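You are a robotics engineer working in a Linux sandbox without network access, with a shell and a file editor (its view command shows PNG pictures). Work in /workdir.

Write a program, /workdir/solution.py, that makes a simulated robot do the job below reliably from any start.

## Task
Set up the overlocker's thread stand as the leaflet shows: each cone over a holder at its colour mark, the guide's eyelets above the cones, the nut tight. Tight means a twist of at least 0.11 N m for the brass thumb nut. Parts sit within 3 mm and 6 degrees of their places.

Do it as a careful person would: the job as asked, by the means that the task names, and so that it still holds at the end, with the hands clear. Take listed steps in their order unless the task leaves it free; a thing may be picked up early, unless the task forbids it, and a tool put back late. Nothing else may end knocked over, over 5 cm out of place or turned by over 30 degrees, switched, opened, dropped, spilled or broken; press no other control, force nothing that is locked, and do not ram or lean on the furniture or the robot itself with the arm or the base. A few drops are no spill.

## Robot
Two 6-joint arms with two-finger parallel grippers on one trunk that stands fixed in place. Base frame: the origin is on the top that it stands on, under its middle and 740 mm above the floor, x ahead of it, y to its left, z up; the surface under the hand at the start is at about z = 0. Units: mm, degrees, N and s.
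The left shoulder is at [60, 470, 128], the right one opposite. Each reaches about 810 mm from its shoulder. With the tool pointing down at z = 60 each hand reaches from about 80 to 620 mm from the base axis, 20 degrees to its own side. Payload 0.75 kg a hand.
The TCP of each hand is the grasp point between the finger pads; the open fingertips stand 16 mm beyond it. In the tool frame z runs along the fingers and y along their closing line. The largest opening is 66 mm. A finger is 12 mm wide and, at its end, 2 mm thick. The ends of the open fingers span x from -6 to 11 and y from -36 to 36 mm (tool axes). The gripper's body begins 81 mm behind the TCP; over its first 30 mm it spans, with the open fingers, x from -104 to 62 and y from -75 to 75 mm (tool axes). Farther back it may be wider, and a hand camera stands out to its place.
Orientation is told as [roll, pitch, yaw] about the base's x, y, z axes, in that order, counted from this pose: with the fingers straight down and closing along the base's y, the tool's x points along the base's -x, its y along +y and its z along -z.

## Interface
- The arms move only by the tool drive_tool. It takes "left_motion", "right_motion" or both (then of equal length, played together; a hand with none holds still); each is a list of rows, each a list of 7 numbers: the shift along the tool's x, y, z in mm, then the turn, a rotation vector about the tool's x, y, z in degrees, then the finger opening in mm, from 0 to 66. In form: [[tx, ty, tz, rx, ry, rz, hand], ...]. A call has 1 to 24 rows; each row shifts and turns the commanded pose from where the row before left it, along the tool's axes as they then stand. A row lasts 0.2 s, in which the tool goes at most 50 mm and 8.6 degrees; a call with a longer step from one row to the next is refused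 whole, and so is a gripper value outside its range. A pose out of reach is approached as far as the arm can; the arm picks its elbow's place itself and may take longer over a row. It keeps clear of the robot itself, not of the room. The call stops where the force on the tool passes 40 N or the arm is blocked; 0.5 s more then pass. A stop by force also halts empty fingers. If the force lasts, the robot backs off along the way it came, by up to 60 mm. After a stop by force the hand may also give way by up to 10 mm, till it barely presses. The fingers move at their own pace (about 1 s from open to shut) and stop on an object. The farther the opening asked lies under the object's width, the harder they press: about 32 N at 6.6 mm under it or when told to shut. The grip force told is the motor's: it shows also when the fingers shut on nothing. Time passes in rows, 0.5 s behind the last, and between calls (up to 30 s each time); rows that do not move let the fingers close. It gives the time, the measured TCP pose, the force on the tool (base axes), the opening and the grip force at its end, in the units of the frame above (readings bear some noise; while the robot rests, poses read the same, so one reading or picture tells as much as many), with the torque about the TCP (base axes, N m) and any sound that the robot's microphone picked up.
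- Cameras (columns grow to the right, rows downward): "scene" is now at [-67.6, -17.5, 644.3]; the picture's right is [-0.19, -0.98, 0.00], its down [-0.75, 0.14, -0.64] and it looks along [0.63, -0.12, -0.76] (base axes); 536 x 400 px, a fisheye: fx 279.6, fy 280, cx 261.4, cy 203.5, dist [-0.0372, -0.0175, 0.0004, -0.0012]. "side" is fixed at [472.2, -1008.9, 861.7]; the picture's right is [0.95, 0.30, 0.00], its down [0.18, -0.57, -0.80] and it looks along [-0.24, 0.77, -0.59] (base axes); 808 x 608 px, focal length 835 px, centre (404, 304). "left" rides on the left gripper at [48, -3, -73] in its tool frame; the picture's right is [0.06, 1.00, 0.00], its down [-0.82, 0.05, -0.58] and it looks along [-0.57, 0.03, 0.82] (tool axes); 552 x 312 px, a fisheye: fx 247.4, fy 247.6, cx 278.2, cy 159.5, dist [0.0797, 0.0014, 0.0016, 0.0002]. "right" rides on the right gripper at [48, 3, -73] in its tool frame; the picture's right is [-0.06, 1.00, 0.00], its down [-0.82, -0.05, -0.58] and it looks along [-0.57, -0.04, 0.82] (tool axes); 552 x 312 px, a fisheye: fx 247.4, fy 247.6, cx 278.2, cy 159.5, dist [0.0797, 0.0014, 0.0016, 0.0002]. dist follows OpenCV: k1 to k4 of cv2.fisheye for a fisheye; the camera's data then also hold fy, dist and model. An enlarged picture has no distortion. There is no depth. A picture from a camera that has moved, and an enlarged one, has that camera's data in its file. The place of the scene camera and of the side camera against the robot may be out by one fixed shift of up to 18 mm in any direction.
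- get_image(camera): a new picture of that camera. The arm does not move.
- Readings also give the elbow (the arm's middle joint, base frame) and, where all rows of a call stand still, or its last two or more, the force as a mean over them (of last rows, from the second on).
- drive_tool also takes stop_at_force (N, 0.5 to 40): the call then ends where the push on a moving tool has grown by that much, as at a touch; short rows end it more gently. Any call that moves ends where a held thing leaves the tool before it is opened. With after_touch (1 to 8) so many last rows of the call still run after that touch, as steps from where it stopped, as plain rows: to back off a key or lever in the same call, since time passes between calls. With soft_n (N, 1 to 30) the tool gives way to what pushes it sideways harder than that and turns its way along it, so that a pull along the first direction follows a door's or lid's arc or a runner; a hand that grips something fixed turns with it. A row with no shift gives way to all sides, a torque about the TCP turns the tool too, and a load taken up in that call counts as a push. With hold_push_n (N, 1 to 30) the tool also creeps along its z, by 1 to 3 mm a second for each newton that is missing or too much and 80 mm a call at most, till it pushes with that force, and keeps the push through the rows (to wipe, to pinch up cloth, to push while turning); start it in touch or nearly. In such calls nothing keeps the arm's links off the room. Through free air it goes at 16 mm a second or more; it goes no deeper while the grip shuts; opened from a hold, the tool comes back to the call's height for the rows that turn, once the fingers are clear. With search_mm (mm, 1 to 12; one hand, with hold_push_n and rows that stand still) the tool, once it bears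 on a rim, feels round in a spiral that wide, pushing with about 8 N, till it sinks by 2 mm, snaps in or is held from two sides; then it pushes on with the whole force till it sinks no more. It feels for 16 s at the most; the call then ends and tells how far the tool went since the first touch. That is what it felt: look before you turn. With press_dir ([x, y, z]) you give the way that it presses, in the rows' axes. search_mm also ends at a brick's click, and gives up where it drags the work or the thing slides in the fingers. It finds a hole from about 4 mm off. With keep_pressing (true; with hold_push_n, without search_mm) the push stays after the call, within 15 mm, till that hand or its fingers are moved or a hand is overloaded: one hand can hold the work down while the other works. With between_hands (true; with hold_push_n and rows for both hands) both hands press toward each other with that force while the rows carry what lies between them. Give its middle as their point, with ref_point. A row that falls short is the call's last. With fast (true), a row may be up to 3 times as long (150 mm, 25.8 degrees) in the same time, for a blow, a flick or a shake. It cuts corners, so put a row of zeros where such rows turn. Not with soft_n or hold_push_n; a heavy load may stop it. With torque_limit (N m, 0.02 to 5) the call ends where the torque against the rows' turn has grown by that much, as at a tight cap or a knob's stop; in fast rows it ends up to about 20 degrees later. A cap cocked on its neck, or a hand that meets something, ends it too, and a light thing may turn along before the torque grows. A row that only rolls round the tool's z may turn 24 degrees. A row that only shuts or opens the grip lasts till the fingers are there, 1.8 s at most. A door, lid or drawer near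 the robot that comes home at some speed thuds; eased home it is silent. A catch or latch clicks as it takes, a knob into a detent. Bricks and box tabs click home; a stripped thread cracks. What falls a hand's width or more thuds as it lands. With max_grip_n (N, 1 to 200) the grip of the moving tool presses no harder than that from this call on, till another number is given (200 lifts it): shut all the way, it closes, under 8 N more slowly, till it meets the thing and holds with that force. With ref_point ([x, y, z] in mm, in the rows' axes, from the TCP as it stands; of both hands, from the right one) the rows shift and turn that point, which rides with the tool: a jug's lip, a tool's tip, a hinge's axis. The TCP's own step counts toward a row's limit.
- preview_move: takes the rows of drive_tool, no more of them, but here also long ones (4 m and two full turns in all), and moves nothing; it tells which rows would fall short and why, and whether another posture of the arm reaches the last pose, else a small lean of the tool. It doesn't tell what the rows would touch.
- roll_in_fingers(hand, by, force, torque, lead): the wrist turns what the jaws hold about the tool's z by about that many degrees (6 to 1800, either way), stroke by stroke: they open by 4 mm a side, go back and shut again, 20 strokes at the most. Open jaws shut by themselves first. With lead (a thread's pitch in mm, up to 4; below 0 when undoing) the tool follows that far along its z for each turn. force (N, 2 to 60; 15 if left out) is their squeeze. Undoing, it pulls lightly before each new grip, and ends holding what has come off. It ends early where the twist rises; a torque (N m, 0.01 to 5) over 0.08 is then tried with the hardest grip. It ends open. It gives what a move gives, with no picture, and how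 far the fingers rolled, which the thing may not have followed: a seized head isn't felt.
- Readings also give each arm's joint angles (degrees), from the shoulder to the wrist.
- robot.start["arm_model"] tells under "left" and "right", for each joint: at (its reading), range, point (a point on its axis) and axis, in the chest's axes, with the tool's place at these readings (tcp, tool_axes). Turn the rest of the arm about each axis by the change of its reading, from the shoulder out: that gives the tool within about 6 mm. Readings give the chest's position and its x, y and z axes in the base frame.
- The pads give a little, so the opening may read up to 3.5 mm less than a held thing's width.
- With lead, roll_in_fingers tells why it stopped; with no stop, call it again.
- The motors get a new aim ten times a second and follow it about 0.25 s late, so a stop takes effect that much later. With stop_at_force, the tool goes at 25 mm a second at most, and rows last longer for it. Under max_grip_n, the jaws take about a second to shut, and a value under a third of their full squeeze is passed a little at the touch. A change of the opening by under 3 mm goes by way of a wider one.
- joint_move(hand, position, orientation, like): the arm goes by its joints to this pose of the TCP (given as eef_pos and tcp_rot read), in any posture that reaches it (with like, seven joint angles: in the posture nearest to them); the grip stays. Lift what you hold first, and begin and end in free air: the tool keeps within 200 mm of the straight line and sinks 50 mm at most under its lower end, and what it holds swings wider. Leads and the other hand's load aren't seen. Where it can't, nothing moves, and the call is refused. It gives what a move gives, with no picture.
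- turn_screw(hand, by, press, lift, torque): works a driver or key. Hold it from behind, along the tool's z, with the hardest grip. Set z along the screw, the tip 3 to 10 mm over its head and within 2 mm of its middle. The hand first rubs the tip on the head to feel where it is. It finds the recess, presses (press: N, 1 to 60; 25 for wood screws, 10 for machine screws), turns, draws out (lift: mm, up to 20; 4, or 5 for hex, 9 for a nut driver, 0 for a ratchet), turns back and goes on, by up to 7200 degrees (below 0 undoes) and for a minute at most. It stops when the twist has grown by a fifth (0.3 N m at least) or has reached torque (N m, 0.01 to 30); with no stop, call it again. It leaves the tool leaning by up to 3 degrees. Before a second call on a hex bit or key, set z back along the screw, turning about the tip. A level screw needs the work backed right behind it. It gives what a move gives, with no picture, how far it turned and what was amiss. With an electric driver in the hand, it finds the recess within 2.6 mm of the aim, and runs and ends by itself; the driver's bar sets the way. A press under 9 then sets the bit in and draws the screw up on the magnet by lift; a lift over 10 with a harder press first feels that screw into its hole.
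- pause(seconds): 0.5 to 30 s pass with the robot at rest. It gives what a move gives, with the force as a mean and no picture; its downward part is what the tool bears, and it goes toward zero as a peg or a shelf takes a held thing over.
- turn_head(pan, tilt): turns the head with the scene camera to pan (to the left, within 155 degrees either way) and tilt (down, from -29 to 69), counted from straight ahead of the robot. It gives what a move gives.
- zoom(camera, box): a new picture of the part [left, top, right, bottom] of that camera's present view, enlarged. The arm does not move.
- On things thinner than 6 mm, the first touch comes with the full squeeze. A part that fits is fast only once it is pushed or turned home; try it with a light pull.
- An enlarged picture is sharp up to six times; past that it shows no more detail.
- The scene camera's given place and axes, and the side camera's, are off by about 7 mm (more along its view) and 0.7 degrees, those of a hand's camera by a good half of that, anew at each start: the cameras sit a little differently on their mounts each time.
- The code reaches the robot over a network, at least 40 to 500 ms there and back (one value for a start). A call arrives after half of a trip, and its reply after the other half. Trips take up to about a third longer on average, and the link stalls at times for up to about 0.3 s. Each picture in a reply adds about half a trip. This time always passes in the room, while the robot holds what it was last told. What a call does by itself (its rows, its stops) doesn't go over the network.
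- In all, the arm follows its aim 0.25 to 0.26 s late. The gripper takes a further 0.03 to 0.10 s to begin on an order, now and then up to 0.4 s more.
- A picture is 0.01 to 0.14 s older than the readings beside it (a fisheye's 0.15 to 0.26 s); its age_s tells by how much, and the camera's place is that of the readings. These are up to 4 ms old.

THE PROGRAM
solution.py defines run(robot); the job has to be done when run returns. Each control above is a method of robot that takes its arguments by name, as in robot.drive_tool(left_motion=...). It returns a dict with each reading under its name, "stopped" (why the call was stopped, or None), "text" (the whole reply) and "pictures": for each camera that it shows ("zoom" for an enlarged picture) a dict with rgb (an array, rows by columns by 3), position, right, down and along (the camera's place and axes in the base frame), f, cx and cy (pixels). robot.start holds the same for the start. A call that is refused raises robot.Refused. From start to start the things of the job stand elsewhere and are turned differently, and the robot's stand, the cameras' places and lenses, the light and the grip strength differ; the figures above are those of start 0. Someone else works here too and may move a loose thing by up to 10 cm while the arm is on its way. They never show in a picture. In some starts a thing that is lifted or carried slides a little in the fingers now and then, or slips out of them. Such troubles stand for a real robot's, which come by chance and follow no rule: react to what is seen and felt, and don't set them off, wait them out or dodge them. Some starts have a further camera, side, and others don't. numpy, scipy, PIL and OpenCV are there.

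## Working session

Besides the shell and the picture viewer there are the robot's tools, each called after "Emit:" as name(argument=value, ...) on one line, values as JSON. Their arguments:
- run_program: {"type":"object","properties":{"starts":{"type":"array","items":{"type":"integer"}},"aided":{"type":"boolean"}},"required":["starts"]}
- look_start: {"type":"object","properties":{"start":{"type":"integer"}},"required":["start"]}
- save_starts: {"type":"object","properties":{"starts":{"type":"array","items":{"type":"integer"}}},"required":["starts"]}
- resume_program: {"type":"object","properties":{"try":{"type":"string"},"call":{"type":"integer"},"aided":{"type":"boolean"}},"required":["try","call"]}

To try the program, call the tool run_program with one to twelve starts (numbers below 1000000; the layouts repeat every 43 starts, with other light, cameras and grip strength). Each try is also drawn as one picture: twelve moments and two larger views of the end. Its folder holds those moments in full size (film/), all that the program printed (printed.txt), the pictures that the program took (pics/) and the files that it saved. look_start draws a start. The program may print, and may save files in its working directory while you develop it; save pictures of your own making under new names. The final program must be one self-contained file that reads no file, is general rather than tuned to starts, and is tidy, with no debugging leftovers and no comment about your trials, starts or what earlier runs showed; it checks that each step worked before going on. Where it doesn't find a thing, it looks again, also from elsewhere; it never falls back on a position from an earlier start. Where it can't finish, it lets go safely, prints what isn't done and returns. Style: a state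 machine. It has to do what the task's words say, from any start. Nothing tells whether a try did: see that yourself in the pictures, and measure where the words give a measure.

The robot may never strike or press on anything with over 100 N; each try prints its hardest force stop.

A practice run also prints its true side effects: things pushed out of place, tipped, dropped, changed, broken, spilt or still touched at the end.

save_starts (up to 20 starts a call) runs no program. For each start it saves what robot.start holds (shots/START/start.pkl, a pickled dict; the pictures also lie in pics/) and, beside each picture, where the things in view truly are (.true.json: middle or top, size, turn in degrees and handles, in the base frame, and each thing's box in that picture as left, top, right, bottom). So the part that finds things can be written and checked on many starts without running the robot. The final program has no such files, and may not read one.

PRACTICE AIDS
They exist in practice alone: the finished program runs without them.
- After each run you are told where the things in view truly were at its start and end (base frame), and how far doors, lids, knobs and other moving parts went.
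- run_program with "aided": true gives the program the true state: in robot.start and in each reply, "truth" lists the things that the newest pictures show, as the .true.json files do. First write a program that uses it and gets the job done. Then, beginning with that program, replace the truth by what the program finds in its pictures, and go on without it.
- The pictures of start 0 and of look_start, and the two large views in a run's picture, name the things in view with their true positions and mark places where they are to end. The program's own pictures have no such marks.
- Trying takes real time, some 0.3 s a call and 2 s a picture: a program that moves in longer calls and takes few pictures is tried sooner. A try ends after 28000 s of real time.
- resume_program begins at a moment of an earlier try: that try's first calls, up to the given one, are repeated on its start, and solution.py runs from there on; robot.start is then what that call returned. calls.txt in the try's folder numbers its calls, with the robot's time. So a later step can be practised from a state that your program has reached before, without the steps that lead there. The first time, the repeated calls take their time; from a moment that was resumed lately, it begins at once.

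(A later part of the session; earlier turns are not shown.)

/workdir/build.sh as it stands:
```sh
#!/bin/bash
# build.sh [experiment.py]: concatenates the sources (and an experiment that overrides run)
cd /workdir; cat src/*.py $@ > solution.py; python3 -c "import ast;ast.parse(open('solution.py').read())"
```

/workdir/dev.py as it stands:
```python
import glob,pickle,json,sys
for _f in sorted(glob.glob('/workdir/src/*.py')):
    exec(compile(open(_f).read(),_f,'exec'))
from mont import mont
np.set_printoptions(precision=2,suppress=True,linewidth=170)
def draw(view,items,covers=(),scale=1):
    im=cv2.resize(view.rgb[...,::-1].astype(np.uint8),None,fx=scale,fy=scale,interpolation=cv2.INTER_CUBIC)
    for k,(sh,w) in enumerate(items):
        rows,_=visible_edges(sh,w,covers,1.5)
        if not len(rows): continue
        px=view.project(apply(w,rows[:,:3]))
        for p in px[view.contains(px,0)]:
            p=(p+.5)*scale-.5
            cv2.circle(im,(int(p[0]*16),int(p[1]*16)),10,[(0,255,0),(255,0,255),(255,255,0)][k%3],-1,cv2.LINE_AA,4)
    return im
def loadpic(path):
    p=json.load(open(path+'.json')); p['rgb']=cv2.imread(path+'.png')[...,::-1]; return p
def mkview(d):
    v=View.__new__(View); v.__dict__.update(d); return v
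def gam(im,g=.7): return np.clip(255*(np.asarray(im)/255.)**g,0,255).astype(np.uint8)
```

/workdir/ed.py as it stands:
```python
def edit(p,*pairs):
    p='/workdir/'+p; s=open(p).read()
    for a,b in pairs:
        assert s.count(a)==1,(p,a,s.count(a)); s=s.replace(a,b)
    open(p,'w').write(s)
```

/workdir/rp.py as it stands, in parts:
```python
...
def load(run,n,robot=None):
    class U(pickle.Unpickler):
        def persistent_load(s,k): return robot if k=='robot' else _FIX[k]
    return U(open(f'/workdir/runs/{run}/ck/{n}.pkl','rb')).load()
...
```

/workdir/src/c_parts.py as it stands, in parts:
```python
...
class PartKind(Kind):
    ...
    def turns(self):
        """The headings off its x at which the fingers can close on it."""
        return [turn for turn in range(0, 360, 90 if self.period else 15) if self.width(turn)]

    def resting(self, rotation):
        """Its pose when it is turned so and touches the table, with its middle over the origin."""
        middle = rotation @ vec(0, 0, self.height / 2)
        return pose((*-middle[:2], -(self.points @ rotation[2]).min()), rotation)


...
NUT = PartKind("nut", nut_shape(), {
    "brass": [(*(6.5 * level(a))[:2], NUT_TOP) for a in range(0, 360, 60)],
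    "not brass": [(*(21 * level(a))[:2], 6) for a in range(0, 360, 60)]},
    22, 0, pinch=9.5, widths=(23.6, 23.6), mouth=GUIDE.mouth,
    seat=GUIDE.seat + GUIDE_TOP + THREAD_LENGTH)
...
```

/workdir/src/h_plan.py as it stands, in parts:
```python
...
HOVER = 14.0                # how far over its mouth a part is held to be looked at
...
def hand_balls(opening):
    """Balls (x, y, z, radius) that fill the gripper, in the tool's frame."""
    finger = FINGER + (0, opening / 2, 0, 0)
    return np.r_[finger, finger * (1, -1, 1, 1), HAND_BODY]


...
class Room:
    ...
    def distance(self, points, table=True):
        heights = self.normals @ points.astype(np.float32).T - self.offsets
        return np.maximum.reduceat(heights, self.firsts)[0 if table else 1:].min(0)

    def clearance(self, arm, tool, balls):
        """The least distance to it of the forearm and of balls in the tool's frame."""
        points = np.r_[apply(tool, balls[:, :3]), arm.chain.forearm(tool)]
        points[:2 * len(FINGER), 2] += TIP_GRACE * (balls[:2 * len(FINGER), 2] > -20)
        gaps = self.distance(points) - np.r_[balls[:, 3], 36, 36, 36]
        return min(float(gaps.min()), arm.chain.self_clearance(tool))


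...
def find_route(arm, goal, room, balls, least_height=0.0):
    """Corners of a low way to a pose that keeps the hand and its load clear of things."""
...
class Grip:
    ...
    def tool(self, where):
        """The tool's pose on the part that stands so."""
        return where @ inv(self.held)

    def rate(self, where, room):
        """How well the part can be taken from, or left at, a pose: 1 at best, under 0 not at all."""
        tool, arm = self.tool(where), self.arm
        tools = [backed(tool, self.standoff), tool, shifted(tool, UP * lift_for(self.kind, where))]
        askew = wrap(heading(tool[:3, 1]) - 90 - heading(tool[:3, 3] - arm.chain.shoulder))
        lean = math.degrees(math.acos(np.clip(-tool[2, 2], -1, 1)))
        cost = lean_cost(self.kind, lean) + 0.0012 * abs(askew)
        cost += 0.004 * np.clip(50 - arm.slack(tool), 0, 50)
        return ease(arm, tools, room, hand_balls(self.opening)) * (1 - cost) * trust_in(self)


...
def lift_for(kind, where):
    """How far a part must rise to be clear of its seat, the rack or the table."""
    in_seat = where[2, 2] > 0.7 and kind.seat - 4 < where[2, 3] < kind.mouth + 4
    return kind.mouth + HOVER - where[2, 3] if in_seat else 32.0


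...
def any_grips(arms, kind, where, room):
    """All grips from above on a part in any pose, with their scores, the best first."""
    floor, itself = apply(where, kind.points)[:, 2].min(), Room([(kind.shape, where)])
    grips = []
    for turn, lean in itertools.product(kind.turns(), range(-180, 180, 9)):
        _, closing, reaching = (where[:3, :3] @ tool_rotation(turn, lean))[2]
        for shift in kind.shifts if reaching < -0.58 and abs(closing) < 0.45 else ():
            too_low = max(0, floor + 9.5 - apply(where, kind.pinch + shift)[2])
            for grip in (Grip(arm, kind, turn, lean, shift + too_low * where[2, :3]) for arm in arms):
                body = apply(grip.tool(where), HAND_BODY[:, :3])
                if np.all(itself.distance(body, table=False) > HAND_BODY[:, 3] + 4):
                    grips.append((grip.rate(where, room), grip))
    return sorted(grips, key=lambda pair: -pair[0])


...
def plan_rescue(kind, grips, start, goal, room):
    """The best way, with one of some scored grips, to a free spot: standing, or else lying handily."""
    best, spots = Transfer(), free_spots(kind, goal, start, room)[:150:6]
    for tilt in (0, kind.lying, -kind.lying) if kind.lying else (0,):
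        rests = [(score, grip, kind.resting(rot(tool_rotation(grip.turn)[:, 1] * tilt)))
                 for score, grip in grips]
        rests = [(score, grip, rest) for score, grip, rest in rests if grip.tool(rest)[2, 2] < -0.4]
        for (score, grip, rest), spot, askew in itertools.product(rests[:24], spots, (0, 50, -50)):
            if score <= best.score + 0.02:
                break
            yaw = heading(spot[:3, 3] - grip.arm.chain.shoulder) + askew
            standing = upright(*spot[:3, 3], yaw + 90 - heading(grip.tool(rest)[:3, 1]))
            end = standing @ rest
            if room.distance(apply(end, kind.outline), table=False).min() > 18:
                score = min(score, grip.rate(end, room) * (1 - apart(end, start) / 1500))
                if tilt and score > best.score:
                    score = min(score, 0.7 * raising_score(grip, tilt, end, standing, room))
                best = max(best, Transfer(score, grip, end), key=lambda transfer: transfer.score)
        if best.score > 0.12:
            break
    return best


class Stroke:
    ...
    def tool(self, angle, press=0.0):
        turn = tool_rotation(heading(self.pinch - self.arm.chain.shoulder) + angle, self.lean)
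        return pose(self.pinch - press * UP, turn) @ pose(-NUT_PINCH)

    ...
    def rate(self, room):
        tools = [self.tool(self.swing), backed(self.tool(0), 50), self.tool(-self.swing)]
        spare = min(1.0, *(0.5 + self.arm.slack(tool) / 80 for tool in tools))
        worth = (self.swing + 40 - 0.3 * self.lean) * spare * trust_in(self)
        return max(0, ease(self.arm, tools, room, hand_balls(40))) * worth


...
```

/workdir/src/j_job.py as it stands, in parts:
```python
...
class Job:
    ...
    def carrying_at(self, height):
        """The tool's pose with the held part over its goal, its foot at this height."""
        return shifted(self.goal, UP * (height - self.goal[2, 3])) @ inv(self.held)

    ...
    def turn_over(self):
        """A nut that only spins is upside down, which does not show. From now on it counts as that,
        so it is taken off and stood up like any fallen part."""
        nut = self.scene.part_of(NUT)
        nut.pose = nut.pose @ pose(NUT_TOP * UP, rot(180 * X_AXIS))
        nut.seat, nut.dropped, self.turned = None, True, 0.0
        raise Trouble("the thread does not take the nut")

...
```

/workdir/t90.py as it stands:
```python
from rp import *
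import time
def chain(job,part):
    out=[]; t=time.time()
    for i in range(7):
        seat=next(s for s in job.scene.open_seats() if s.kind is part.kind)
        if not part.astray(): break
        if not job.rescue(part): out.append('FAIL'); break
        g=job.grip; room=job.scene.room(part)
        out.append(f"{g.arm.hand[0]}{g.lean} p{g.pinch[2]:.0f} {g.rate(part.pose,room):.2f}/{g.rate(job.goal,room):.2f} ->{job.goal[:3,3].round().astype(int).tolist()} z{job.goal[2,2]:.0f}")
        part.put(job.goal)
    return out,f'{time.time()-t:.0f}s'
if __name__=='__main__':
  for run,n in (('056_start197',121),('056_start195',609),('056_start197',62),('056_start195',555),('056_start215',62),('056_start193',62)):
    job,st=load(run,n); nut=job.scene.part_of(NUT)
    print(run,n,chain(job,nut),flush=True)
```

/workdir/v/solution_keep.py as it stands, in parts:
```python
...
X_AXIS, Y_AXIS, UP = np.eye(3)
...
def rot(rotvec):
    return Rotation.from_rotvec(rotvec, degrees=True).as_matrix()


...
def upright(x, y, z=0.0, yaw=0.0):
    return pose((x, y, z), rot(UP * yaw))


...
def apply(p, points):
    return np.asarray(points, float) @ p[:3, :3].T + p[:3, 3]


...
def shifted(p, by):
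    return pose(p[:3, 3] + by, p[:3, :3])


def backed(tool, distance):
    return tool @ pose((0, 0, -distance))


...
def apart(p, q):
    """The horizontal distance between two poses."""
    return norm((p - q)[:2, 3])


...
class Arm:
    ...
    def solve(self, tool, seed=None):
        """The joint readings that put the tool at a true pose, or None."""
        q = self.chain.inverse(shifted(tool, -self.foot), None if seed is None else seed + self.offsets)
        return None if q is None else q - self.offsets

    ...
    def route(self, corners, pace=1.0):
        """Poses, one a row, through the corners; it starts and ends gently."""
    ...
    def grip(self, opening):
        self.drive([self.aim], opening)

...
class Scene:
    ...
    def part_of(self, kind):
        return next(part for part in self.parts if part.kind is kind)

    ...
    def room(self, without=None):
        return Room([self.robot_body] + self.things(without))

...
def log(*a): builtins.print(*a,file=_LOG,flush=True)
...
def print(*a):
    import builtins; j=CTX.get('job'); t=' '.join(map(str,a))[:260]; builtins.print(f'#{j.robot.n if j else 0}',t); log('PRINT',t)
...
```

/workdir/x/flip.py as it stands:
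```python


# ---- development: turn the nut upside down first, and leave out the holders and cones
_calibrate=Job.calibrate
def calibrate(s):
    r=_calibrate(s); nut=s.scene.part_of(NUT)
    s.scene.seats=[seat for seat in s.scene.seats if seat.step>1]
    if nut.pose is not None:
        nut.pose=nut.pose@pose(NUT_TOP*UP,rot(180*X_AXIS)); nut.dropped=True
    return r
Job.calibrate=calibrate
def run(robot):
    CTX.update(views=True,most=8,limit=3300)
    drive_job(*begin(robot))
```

```bash
cd /workdir; cp src_old7/h_plan.py src/h_plan.py; python3 - <<'E'
from ed import edit
edit('src/h_plan.py',
('''            if room.distance(apply(end, kind.outline), table=False).min() > 18:
''','''            gains = not tilt or apart(end, start) > 60 or abs(start[2, 2]) > 0.3
            if gains and room.distance(apply(end, kind.outline), table=False).min() > 18:
'''),
('''        if best.score > 0.12:
''','''        if best.score > (0.06 if kind is NUT else 0.12):
'''))
E
./build.sh; python3 t90.py; cat > t91.py <<'E'
from t90 import *
rng=np.random.default_rng(int(sys.argv[1]))
for run in sys.argv[2:]:
    L=[l for l in open(f'/workdir/runs/{run}/log.txt') if l.rstrip().endswith(' tighten')]
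    n=int(L[-1].split()[0][1:]); job,_=load(run,n)
    nut=job.scene.part_of(NUT); nut.pose=shifted(nut.seat.pose,-5*UP)
    try: job.turn_over()
    except Trouble: pass
    print(run,*chain(job,nut),flush=True)
    for k in range(3):
        while True:
            p=upright(rng.uniform(60,480),rng.uniform(-350,350),0,rng.uniform(0,360))@NUT.resting(rot(Y_AXIS*90))
            if job.scene.room(nut).distance(apply(p,NUT.outline),table=False).min()>15: break
        nut.pose,nut.dropped,nut.moves=p,True,0
        print('    ',p[:2,3].round(),*chain(job,nut),flush=True)
E
(python3 t91.py 1 $(ls runs | grep -E "^053") > v/a.txt 2>&1 &  python3 t91.py 2 $(ls runs | grep -E "^047") > v/b.txt 2>&1; wait); cat v/a.txt v/b.txt | cut -c1-200
```

```text
056_start197 121 (['l54 p8 0.51/0.13 ->[220, 275, 0] z1'], '1s')
056_start195 609 (['l54 p8 0.18/0.13 ->[320, 275, 0] z1'], '1s')
056_start197 62 (['l144 p3 0.45/0.22 ->[65, 204, 11] z0', 'l54 p8 0.24/0.13 ->[70, 225, 0] z1'], '5s')
056_start195 555 (['r135 p2 0.34/0.25 ->[419, -256, 11] z0', 'r54 p8 0.24/0.13 ->[420, -300, 0] z1'], '5s')
056_start215 62 (['l144 p3 0.05/0.22 ->[65, 204, 11] z0', 'l54 p8 0.06/0.13 ->[70, 200, 0] z1'], '2s')
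056_start193 62 (['FAIL'], '4s')
053_start179 ['l135 p2 0.34/0.38 ->[148, 230, 11] z-0', 'l-45 p8 0.29/0.23 ->[145, 225, 0] z1'] 6s
     [271. 311.] ['l45 p8 0.27/0.28 ->[270, 300, 0] z1'] 1s
     [ 464. -134.] ['r99 p8 0.69/0.82 ->[168, -206, 11] z0', 'l-45 p8 0.37/0.23 ->[145, 125, 0] z1'] 3s
     [413. -62.] ['r90 p7 0.31/1.00 ->[168, -81, 11] z0', 'l-45 p8 0.17/0.20 ->[170, 75, 0] z1'] 2s
053_start180 ['r144 p3 0.37/0.22 ->[395, -206, 11] z-0', 'r54 p8 0.27/0.13 ->[395, -200, 0] z1'] 5s
     [ 77. 179.] ['l45 p8 0.27/0.28 ->[70, 175, 0] z1'] 1s
     [200. 196.] ['l-45 p8 0.20/0.20 ->[195, 250, 0] z1'] 2s
     [ 255. -260.] ['r99 p7 0.58/0.82 ->[340, -328, 11] z0', 'r45 p8 0.34/0.28 ->[320, -325, 0] z1'] 4s
053_start181 ['r144 p2 0.41/0.22 ->[420, -206, 11] z0', 'r54 p8 0.45/0.13 ->[420, -225, 0] z1'] 6s
     [ 145. -160.] ['l117 p8 0.26/0.55 ->[119, 181, 11] z0', 'l45 p8 0.34/0.28 ->[120, 175, 0] z1'] 3s
     [470. 159.] ['l45 p8 0.23/0.28 ->[395, -25, 0] z1'] 1s
     [381.  82.] ['l90 p8 0.98/1.00 ->[266, 254, 11] z0', 'l54 p8 0.37/0.13 ->[270, 250, 0] z1'] 4s
053_start182 ['l144 p2 0.37/0.22 ->[371, 156, 11] z-0', 'l54 p8 0.45/0.13 ->[370, 150, 0] z1'] 5s
     [82. 18.] ['r99 p7 0.18/0.82 ->[70, -256, 11] z0', 'r45 p8 0.34/0.28 ->[70, -125, 0] z1'] 2s
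     [ 83. 104.] ['l99 p8 0.68/0.82 ->[70, 256, 11] z0', 'l45 p8 0.34/0.28 ->[95, 150, 0] z1'] 2s
     [ 306. -163.] ['r45 p8 0.25/0.28 ->[345, -150, 0] z1'] 1s
053_start183 ['r144 p3 0.35/0.22 ->[289, -225, 11] z0', 'r45 p8 0.30/0.28 ->[295, -225, 0] z1'] 4s
     [125. 229.] ['l-45 p8 0.27/0.23 ->[120, 225, 0] z1'] 2s
     [ 389. -210.] ['r45 p8 0.25/0.28 ->[395, -225, 0] z1'] 1s
     [ 137. -288.] ['r90 p8 0.38/1.00 ->[94, -231, 11] z0', 'r45 p8 0.34/0.28 ->[95, -225, 0] z1'] 2s
053_start184 ['r144 p2 0.40/0.22 ->[65, -129, 11] z0', 'r45 p8 0.30/0.28 ->[70, -125, 0] z1'] 4s
     [428. 263.] ['l-36 p7 0.24/0.32 ->[345, 250, 0] z1'] 1s
     [ 179. -340.] ['r-108 p7 0.34/0.58 ->[116, -220, 11] z0', 'r-45 p8 0.28/0.23 ->[120, -225, 0] z1'] 1s
     [364. 229.] ['l-45 p8 0.39/0.23 ->[320, 325, 0] z1'] 1s
053_start185 ['r144 p2 0.40/0.22 ->[65, -104, 11] z0', 'r45 p8 0.30/0.28 ->[70, -100, 0] z1'] 4s
     [148. 103.] ['l45 p8 0.29/0.28 ->[145, 100, 0] z1'] 2s
     [ 471. -245.] ['r99 p8 0.65/0.82 ->[389, -377, 11] z0', 'r54 p8 0.49/0.13 ->[370, -400, 0] z1'] 2s
     [441. -51.] ['r99 p8 0.08/0.82 ->[119, -131, 11] z0', 'r45 p8 0.30/0.28 ->[120, -125, 0] z1'] 2s
053_start186 ['FAIL'] 3s
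     [ 65. 124.] ['l-45 p8 0.30/0.23 ->[95, 175, 0] z1'] 2s
     [162. 182.] ['l-45 p8 0.40/0.23 ->[120, 175, 0] z1'] 2s
     [ 406. -301.] ['r45 p8 0.26/0.28 ->[395, -300, 0] z1'] 1s
053_start187 ['l144 p2 0.35/0.22 ->[198, 180, 11] z0', 'l45 p8 0.30/0.28 ->[195, 175, 0] z1'] 5s
     [132. -93.] ['r54 p8 0.17/0.13 ->[120, -100, 0] z1'] 2s
     [ 355. -229.] ['r54 p8 0.19/0.13 ->[345, -225, 0] z1'] 1s
     [  68. -169.] ['r45 p8 0.17/0.28 ->[70, -175, 0] z1'] 2s
053_start188 ['l144 p2 0.39/0.22 ->[197, 256, 11] z-0', 'l45 p8 0.30/0.28 ->[195, 250, 0] z1'] 5s
     [109.  89.] ['l-45 p8 0.39/0.23 ->[145, 150, 0] z1'] 1s
     [422.  98.] ['r54 p8 0.15/0.13 ->[420, 0, 0] z1'] 0s
     [202.  25.] ['r90 p8 0.47/1.00 ->[143, -181, 11] z0', 'r45 p8 0.34/0.28 ->[145, -175, 0] z1'] 2s
053_start189 ['r144 p2 0.38/0.22 ->[197, -231, 11] z0', 'r45 p8 0.30/0.28 ->[170, -225, 0] z1'] 5s
     [ 479. -186.] ['r90 p8 0.93/1.00 ->[144, -106, 11] z0', 'l-45 p8 0.41/0.23 ->[120, 175, 0] z1'] 5s
     [  90. -164.] ['r-45 p8 0.20/0.23 ->[95, -150, 0] z1'] 1s
     [ 357. -264.] ['r108 p8 0.52/0.64 ->[315, -353, 11] z0', 'r45 p8 0.34/0.28 ->[320, -350, 0] z1'] 2s
053_start190 ['r135 p2 0.34/0.38 ->[289, -274, 11] z0', 'r45 p8 0.30/0.28 ->[295, -275, 0] z1'] 6s
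     [307. 244.] ['l90 p8 0.93/1.00 ->[241, 279, 11] z0', 'l45 p8 0.33/0.28 ->[245, 275, 0] z1'] 4s
     [217. -41.] ['r45 p8 0.29/0.28 ->[170, -100, 0] z1'] 2s
     [ 107. -214.] ['l-45 p8 0.19/0.19 ->[145, 100, 0] z1'] 1s
047_start136 ['l135 p2 0.34/0.38 ->[197, 206, 11] z-0', 'l45 p8 0.30/0.28 ->[195, 225, 0] z1'] 5s
     [ 168. -136.] ['r-45 p8 0.39/0.23 ->[120, -125, 0] z1'] 2s
     [99. 76.] ['l90 p8 0.94/1.00 ->[94, 156, 11] z0', 'l45 p7 0.24/0.23 ->[95, 150, 0] z1'] 5s
     [ 140. -317.] ['r45 p8 0.31/0.28 ->[95, -225, 0] z1'] 1s
047_start137 ['r144 p2 0.36/0.22 ->[420, -181, 11] z0', 'r54 p7 0.12/0.09 ->[420, -200, 0] z1'] 5s
     [328. 333.] ['l-45 p8 0.25/0.23 ->[270, 400, 0] z1'] 2s
     [274. 280.] ['l45 p8 0.18/0.28 ->[270, 275, 0] z1'] 2s
     [200. 296.] ['l-45 p7 0.17/0.17 ->[195, 300, 0] z1'] 1s
047_start138 ['r144 p2 0.41/0.22 ->[444, -231, 11] z0', 'r54 p8 0.33/0.13 ->[420, -225, 0] z1'] 6s
     [ 347. -279.] ['r45 p8 0.34/0.28 ->[395, -250, 0] z1'] 1s
     [147. 275.] ['l45 p8 0.30/0.28 ->[170, 250, 0] z1'] 2s
     [249. 278.] ['l45 p8 0.26/0.28 ->[245, 275, 0] z1'] 2s
047_start139 ['r144 p2 0.37/0.22 ->[346, -181, 11] z0', 'r54 p8 0.32/0.13 ->[345, -175, 0] z1'] 5s
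     [ 104. -317.] ['r-117 p7 0.29/0.49 ->[66, -246, 11] z0', 'r-45 p7 0.17/0.17 ->[70, -250, 0] z1'] 1s
     [249. 284.] ['l54 p8 0.12/0.13 ->[220, 275, 0] z1'] 1s
     [227. 335.] ['l-45 p8 0.31/0.20 ->[195, 375, 0] z1'] 1s
047_start140 ['r144 p2 0.35/0.22 ->[314, -249, 11] z0', 'r45 p8 0.30/0.28 ->[320, -250, 0] z1'] 5s
     [ 137. -220.] ['r-45 p8 0.39/0.23 ->[145, -225, 0] z1'] 2s
     [ 104. -331.] ['FAIL'] 0s
     [108. -35.] ['r108 p8 0.53/0.64 ->[143, -206, 11] z0', 'r45 p8 0.34/0.28 ->[145, -200, 0] z1'] 3s
047_start141 ['r144 p2 0.40/0.22 ->[468, -331, 11] z0', 'r45 p7 0.20/0.23 ->[470, -325, 0] z1'] 5s
     [380.  56.] ['l108 p8 0.54/0.64 ->[341, 179, 11] z0', 'l54 p8 0.37/0.13 ->[345, 175, 0] z1'] 3s
     [272. 319.] ['l-45 p8 0.36/0.23 ->[270, 325, 0] z1'] 1s
     [344.  37.] ['l54 p8 0.15/0.13 ->[320, 50, 0] z1'] 1s
047_start143 ['r144 p2 0.34/0.22 ->[289, -225, 11] z0', 'r45 p8 0.30/0.28 ->[295, -225, 0] z1'] 4s
     [183. 305.] ['l45 p8 0.19/0.28 ->[120, 225, 0] z1'] 1s
     [  59. -143.] ['r54 p8 0.22/0.13 ->[70, -150, 0] z1'] 1s
     [ 402. -275.] ['r90 p8 0.99/1.00 ->[315, -303, 11] z0', 'r45 p8 0.34/0.28 ->[320, -300, 0] z1'] 5s
047_start146 ['r135 p3 0.34/0.38 ->[197, -231, 11] z0', 'r45 p8 0.30/0.28 ->[195, -250, 0] z1'] 5s
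     [475. -43.] ['l-36 p7 0.25/0.36 ->[145, 75, 0] z1'] 0s
     [ 85. -82.] ['r108 p8 0.59/0.64 ->[119, -181, 11] z0', 'r45 p8 0.34/0.28 ->[120, -175, 0] z1'] 2s
     [ 276. -350.] ['r54 p8 0.26/0.13 ->[270, -350, 0] z1'] 1s
047_start150 ['r144 p2 0.37/0.22 ->[371, -156, 11] z0', 'r54 p8 0.44/0.13 ->[370, -175, 0] z1'] 5s
     [ 313. -147.] ['r-45 p8 0.33/0.23 ->[220, -325, 0] z1'] 1s
     [ 462. -314.] ['r90 p8 0.94/1.00 ->[240, -353, 11] z0', 'r45 p8 0.34/0.28 ->[270, -375, 0] z1'] 3s
     [438. 263.] ['l99 p8 0.77/0.82 ->[241, 230, 11] z0', 'l45 p8 0.31/0.28 ->[220, 225, 0] z1'] 4s
047_start151 ['r135 p2 0.34/0.38 ->[173, -180, 11] z0', 'r-45 p8 0.29/0.23 ->[95, -225, 0] z1'] 5s
     [ 87. 338.] ['FAIL'] 0s
     [ 101. -167.] ['r-45 p8 0.39/0.23 ->[95, -175, 0] z1'] 1s
     [405.  39.] ['l126 p8 0.21/0.43 ->[289, 175, 11] z0', 'l-45 p8 0.23/0.23 ->[245, 300, 0] z1'] 2s
047_start152 ['r135 p3 0.34/0.38 ->[289, -274, 11] z0', 'r45 p8 0.30/0.28 ->[320, -275, 0] z1'] 5s
     [235. 336.] ['l45 p8 0.25/0.28 ->[270, 300, 0] z1'] 1s
     [ 462. -315.] ['r45 p8 0.29/0.28 ->[445, -300, 0] z1'] 1s
     [293. 144.] ['l45 p8 0.23/0.28 ->[270, 200, 0] z1'] 1s
047_start153 ['r144 p3 0.39/0.22 ->[444, -256, 11] z0', 'r54 p8 0.28/0.13 ->[445, -250, 0] z1'] 5s
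     [ 64. 290.] ['l45 p8 0.32/0.28 ->[120, 225, 0] z1'] 1s
     [ 152. -171.] ['r45 p8 0.26/0.28 ->[145, -175, 0] z1'] 1s
     [ 398. -266.] ['r-45 p8 0.28/0.23 ->[320, -325, 0] z1'] 2s
```

```bash
cd /workdir; python3 - <<'E'
from ed import edit
edit('src/h_plan.py',
('''    """All grips from above on a part in any pose, with their scores, the best first."""''',
 '''    """The grips from above on a part in any pose, with their scores, the best first.

    Of those that hold a round part alike, only the best is given."""'''),
('''    grips = []
    for turn, lean in itertools.product(kind.turns(), range(-180, 180, 9)):''',
'''    alike = collections.defaultdict(list)
    for turn, lean in itertools.product(kind.turns(), range(-180, 180, 9)):'''),
('''                    grips.append((grip.rate(where, room), grip))
    return sorted(grips, key=lambda pair: -pair[0])
''','''                    hold = grip.arm, lean, turn * bool(kind.period), *grip.pinch[1:].round()
                    alike[hold].append((grip.rate(where, room), grip))
    best = [max(grips, key=lambda pair: pair[0]) for grips in alike.values()]
    return sorted(best, key=lambda pair: -pair[0])
'''))
E
./build.sh; python3 t90.py; (python3 t91.py 1 $(ls runs | grep -E "^053") > v/a.txt 2>&1 &  python3 t91.py 2 $(ls runs | grep -E "^047") > v/b.txt 2>&1; wait); cat v/a.txt v/b.txt | cut -c1-200 | grep -E "^0|FAIL|z0', .*z0'"
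```

```text
056_start197 121 (['l54 p8 0.51/0.13 ->[220, 275, 0] z1'], '1s')
056_start195 609 (['l54 p8 0.37/0.13 ->[320, 275, 0] z1'], '1s')
056_start197 62 (['l144 p3 0.45/0.22 ->[65, 204, 11] z0', 'l54 p8 0.24/0.13 ->[70, 225, 0] z1'], '3s')
056_start195 555 (['l135 p2 0.30/0.38 ->[115, 178, 11] z0', 'l54 p8 0.24/0.13 ->[120, 175, 0] z1'], '4s')
056_start215 62 (['l144 p3 0.05/0.22 ->[65, 204, 11] z0', 'l54 p8 0.06/0.13 ->[70, 200, 0] z1'], '2s')
056_start193 62 (['l144 p3 0.29/0.20 ->[65, 229, 11] z0', 'l54 p8 0.06/0.13 ->[295, 375, 0] z1'], '3s')
053_start179 ['l135 p2 0.34/0.38 ->[148, 230, 11] z-0', 'l-45 p8 0.29/0.23 ->[145, 225, 0] z1'] 4s
053_start180 ['r135 p3 0.33/0.38 ->[419, -231, 11] z0', 'r54 p8 0.45/0.13 ->[420, -225, 0] z1'] 4s
053_start181 ['r135 p2 0.35/0.38 ->[420, -206, 11] z0', 'r54 p8 0.45/0.13 ->[420, -225, 0] z1'] 3s
053_start182 ['r135 p2 0.33/0.38 ->[99, -229, 11] z0', 'r-45 p8 0.29/0.23 ->[70, -325, 0] z1'] 4s
053_start183 ['l135 p3 0.32/0.38 ->[90, 103, 11] z-0', 'r-45 p8 0.16/0.20 ->[70, -150, 0] z1'] 4s
053_start184 ['r135 p2 0.35/0.38 ->[65, -129, 11] z0', 'r45 p8 0.30/0.28 ->[70, -125, 0] z1'] 4s
053_start185 ['r126 p2 0.31/0.42 ->[99, -255, 11] z0', 'r45 p8 0.30/0.28 ->[145, -225, 0] z1'] 7s
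053_start186 ['r135 p2 0.32/0.38 ->[173, -180, 11] z0', 'l-36 p7 0.24/0.32 ->[170, 50, 0] z1'] 4s
053_start187 ['l135 p2 0.32/0.38 ->[198, 180, 11] z-0', 'l45 p8 0.30/0.28 ->[195, 175, 0] z1'] 4s
053_start188 ['l135 p2 0.35/0.38 ->[148, 255, 11] z-0', 'l45 p8 0.30/0.28 ->[145, 250, 0] z1'] 3s
053_start189 ['r135 p2 0.34/0.38 ->[197, -231, 11] z0', 'r45 p8 0.30/0.28 ->[170, -225, 0] z1'] 4s
053_start190 ['r135 p2 0.34/0.38 ->[289, -274, 11] z0', 'r45 p8 0.30/0.28 ->[295, -275, 0] z1'] 4s
047_start136 ['l135 p2 0.34/0.38 ->[197, 206, 11] z-0', 'l45 p8 0.30/0.28 ->[195, 225, 0] z1'] 4s
047_start137 ['l135 p2 0.31/0.38 ->[264, 175, 11] z-0', 'l-45 p8 0.18/0.23 ->[95, 175, 0] z1'] 4s
047_start138 ['r135 p2 0.35/0.38 ->[419, -256, 11] z0', 'r45 p8 0.30/0.28 ->[395, -250, 0] z1'] 4s
047_start139 ['r135 p2 0.33/0.38 ->[346, -181, 11] z0', 'r54 p8 0.32/0.13 ->[345, -175, 0] z1'] 3s
047_start140 ['r135 p2 0.32/0.38 ->[90, -103, 11] z0', 'l-45 p8 0.23/0.23 ->[145, 125, 0] z1'] 4s
     [ 104. -331.] ['FAIL'] 0s
047_start141 ['r135 p2 0.35/0.38 ->[468, -331, 11] z0', 'r45 p7 0.20/0.23 ->[470, -325, 0] z1'] 4s
047_start143 ['l135 p2 0.32/0.38 ->[65, 129, 11] z-0', 'l45 p8 0.30/0.28 ->[70, 125, 0] z1'] 4s
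047_start146 ['r135 p3 0.34/0.38 ->[197, -231, 11] z0', 'r45 p8 0.30/0.28 ->[195, -250, 0] z1'] 3s
047_start150 ['r135 p2 0.33/0.38 ->[371, -156, 11] z0', 'r54 p8 0.44/0.13 ->[370, -175, 0] z1'] 4s
047_start151 ['r135 p2 0.34/0.38 ->[173, -180, 11] z0', 'l-36 p7 0.24/0.36 ->[145, 125, 0] z1'] 3s
     [ 87. 338.] ['FAIL'] 0s
047_start152 ['r135 p3 0.34/0.38 ->[289, -274, 11] z0', 'r45 p8 0.30/0.28 ->[320, -275, 0] z1'] 3s
047_start153 ['r135 p3 0.35/0.38 ->[444, -256, 11] z0', 'r54 p8 0.28/0.13 ->[445, -250, 0] z1'] 3s
```

```bash
cd /workdir; cat > t92.py <<'E'
from rp import *
np.set_printoptions(precision=1,suppress=True,linewidth=170)
job,st=load('056_start191',623); arm=job.arms[0]; part=job.part
arm.q=arm.solve(shifted(job.grip.tool(part.pose),32*UP),arm.q)
load_=apply(job.held,part.kind.outline); balls=np.r_[hand_balls(23),np.c_[load_,np.ones(len(load_))]]
room=job.scene.room(part); goal=job.carrying_at(HOVER)
print(job.scene.stand[:3,3],arm.tool[:3,3],goal[:3,3])
c=find_route(arm,goal,room,balls)
print([x[:3,3] for x in c])
for t in [arm.tool]+arm.route([arm.tool]+c,pace=0.25)[:14]:
    pts=apply(t,balls[:,:3]); d=room.distance(pts)-balls[:,3]; i=d.argmin()
    print(t[:3,3],round(room.clearance(arm,t,balls),1),balls[i],pts[i])
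print('back')
for s in range(0,70,10): print(round(room.clearance(arm,backed(arm.tool,s),balls),1),end=' ')
E
python3 t92.py
```

```text
[351.   45.2   0. ] [312.6  15.9  64.9] [121.5 167.2  28.6]
[array([288.3,  59.6, 108.6]), array([121.5, 167.2, 108.6]), array([121.5, 167.2,  28.6])]
[312.6  15.9  64.9] 7.5 [ 53.   0. -78.  14.] [299.3   7.7 157.9]
[311.7  17.5  66.6] 5.8 [ 53.   0. -78.  14.] [298.4   9.3 159.6]
[309.9  20.8  69.8] 2.5 [ 53.   0. -78.  14.] [296.6  12.6 162.8]
[307.2  25.6  74.7] -2.3 [ 53.   0. -78.  14.] [293.9  17.4 167.7]
[304.5  30.5  79.5] -4.5 [ 53.   0. -78.  14.] [291.2  22.3 172.5]
[301.8  35.3  84.3] 0.6 [ 53.   0. -78.  14.] [288.5  27.1 177.3]
[299.1  40.1  89.2] 5.8 [ 53.   0. -78.  14.] [285.8  31.9 182.2]
[296.4  45.   94. ] 7.9 [ 28.  28. -90.  10.] [265.6   2.8 177.3]
[293.8  49.8  98.8] 10.6 [ 28.  28. -90.  10.] [262.9   7.7 182.1]
[291.1  54.6 103.6] 11.8 [  6.   26.5 -67.   14. ] [259.2  15.3 155.2]
[289.2  57.9 106.9] 14.7 [  6.   26.5 -67.   14. ] [257.4  18.5 158.5]
[288.3  59.6 108.6] 14.9 [ 53.   0. -78.  14.] [275.   51.4 201.6]
[286.9  60.1 108.6] 15.3 [ 53.   0. -78.  14.] [273.7  51.8 201.6]
[284.1  61.1 108.6] 14.7 [ 53.   0. -78.  14.] [271.   52.5 201.6]
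[280.   62.5 108.6] 16.9 [ 53.   0. -78.  14.] [267.   53.7 201.6]
back
7.5 0.2 -7.1 -9.4 -2.5 4.3 11.1 
```

```bash
cd /workdir; python3 - <<'E'
from ed import edit
edit('src/h_plan.py',
('''        tools = [backed(tool, self.standoff), tool, shifted(tool, UP * lift_for(self.kind, where))]
''','''        tools = [backed(tool, share * self.standoff) for share in (1, 0.5, 0)]
        tools.append(shifted(tool, UP * lift_for(self.kind, where)))
'''))
E
./build.sh; python3 t90.py; cat > t93.py <<'E'
from t90 import *
job,st=load('056_start191',611); print(chain(job,job.scene.part_of(NUT)))
E
python3 t93.py; ./build.sh x/harness.py x/flip.py
```

```text
056_start197 121 (['l54 p8 0.51/0.13 ->[220, 275, 0] z1'], '1s')
056_start195 609 (['l54 p8 0.37/0.13 ->[320, 275, 0] z1'], '1s')
056_start197 62 (['l144 p3 0.45/0.22 ->[65, 204, 11] z0', 'l54 p8 0.24/0.13 ->[70, 225, 0] z1'], '3s')
056_start195 555 (['l135 p2 0.30/0.38 ->[115, 178, 11] z0', 'l54 p8 0.24/0.13 ->[120, 175, 0] z1'], '4s')
056_start215 62 (['l144 p3 0.05/0.22 ->[65, 204, 11] z0', 'l54 p8 0.06/0.13 ->[70, 200, 0] z1'], '2s')
056_start193 62 (['l144 p3 0.29/0.20 ->[65, 229, 11] z0', 'l54 p8 0.06/0.13 ->[295, 375, 0] z1'], '2s')
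(['l-45 p9 0.20/0.25 ->[120, 175, 0] z1'], '1s')
```

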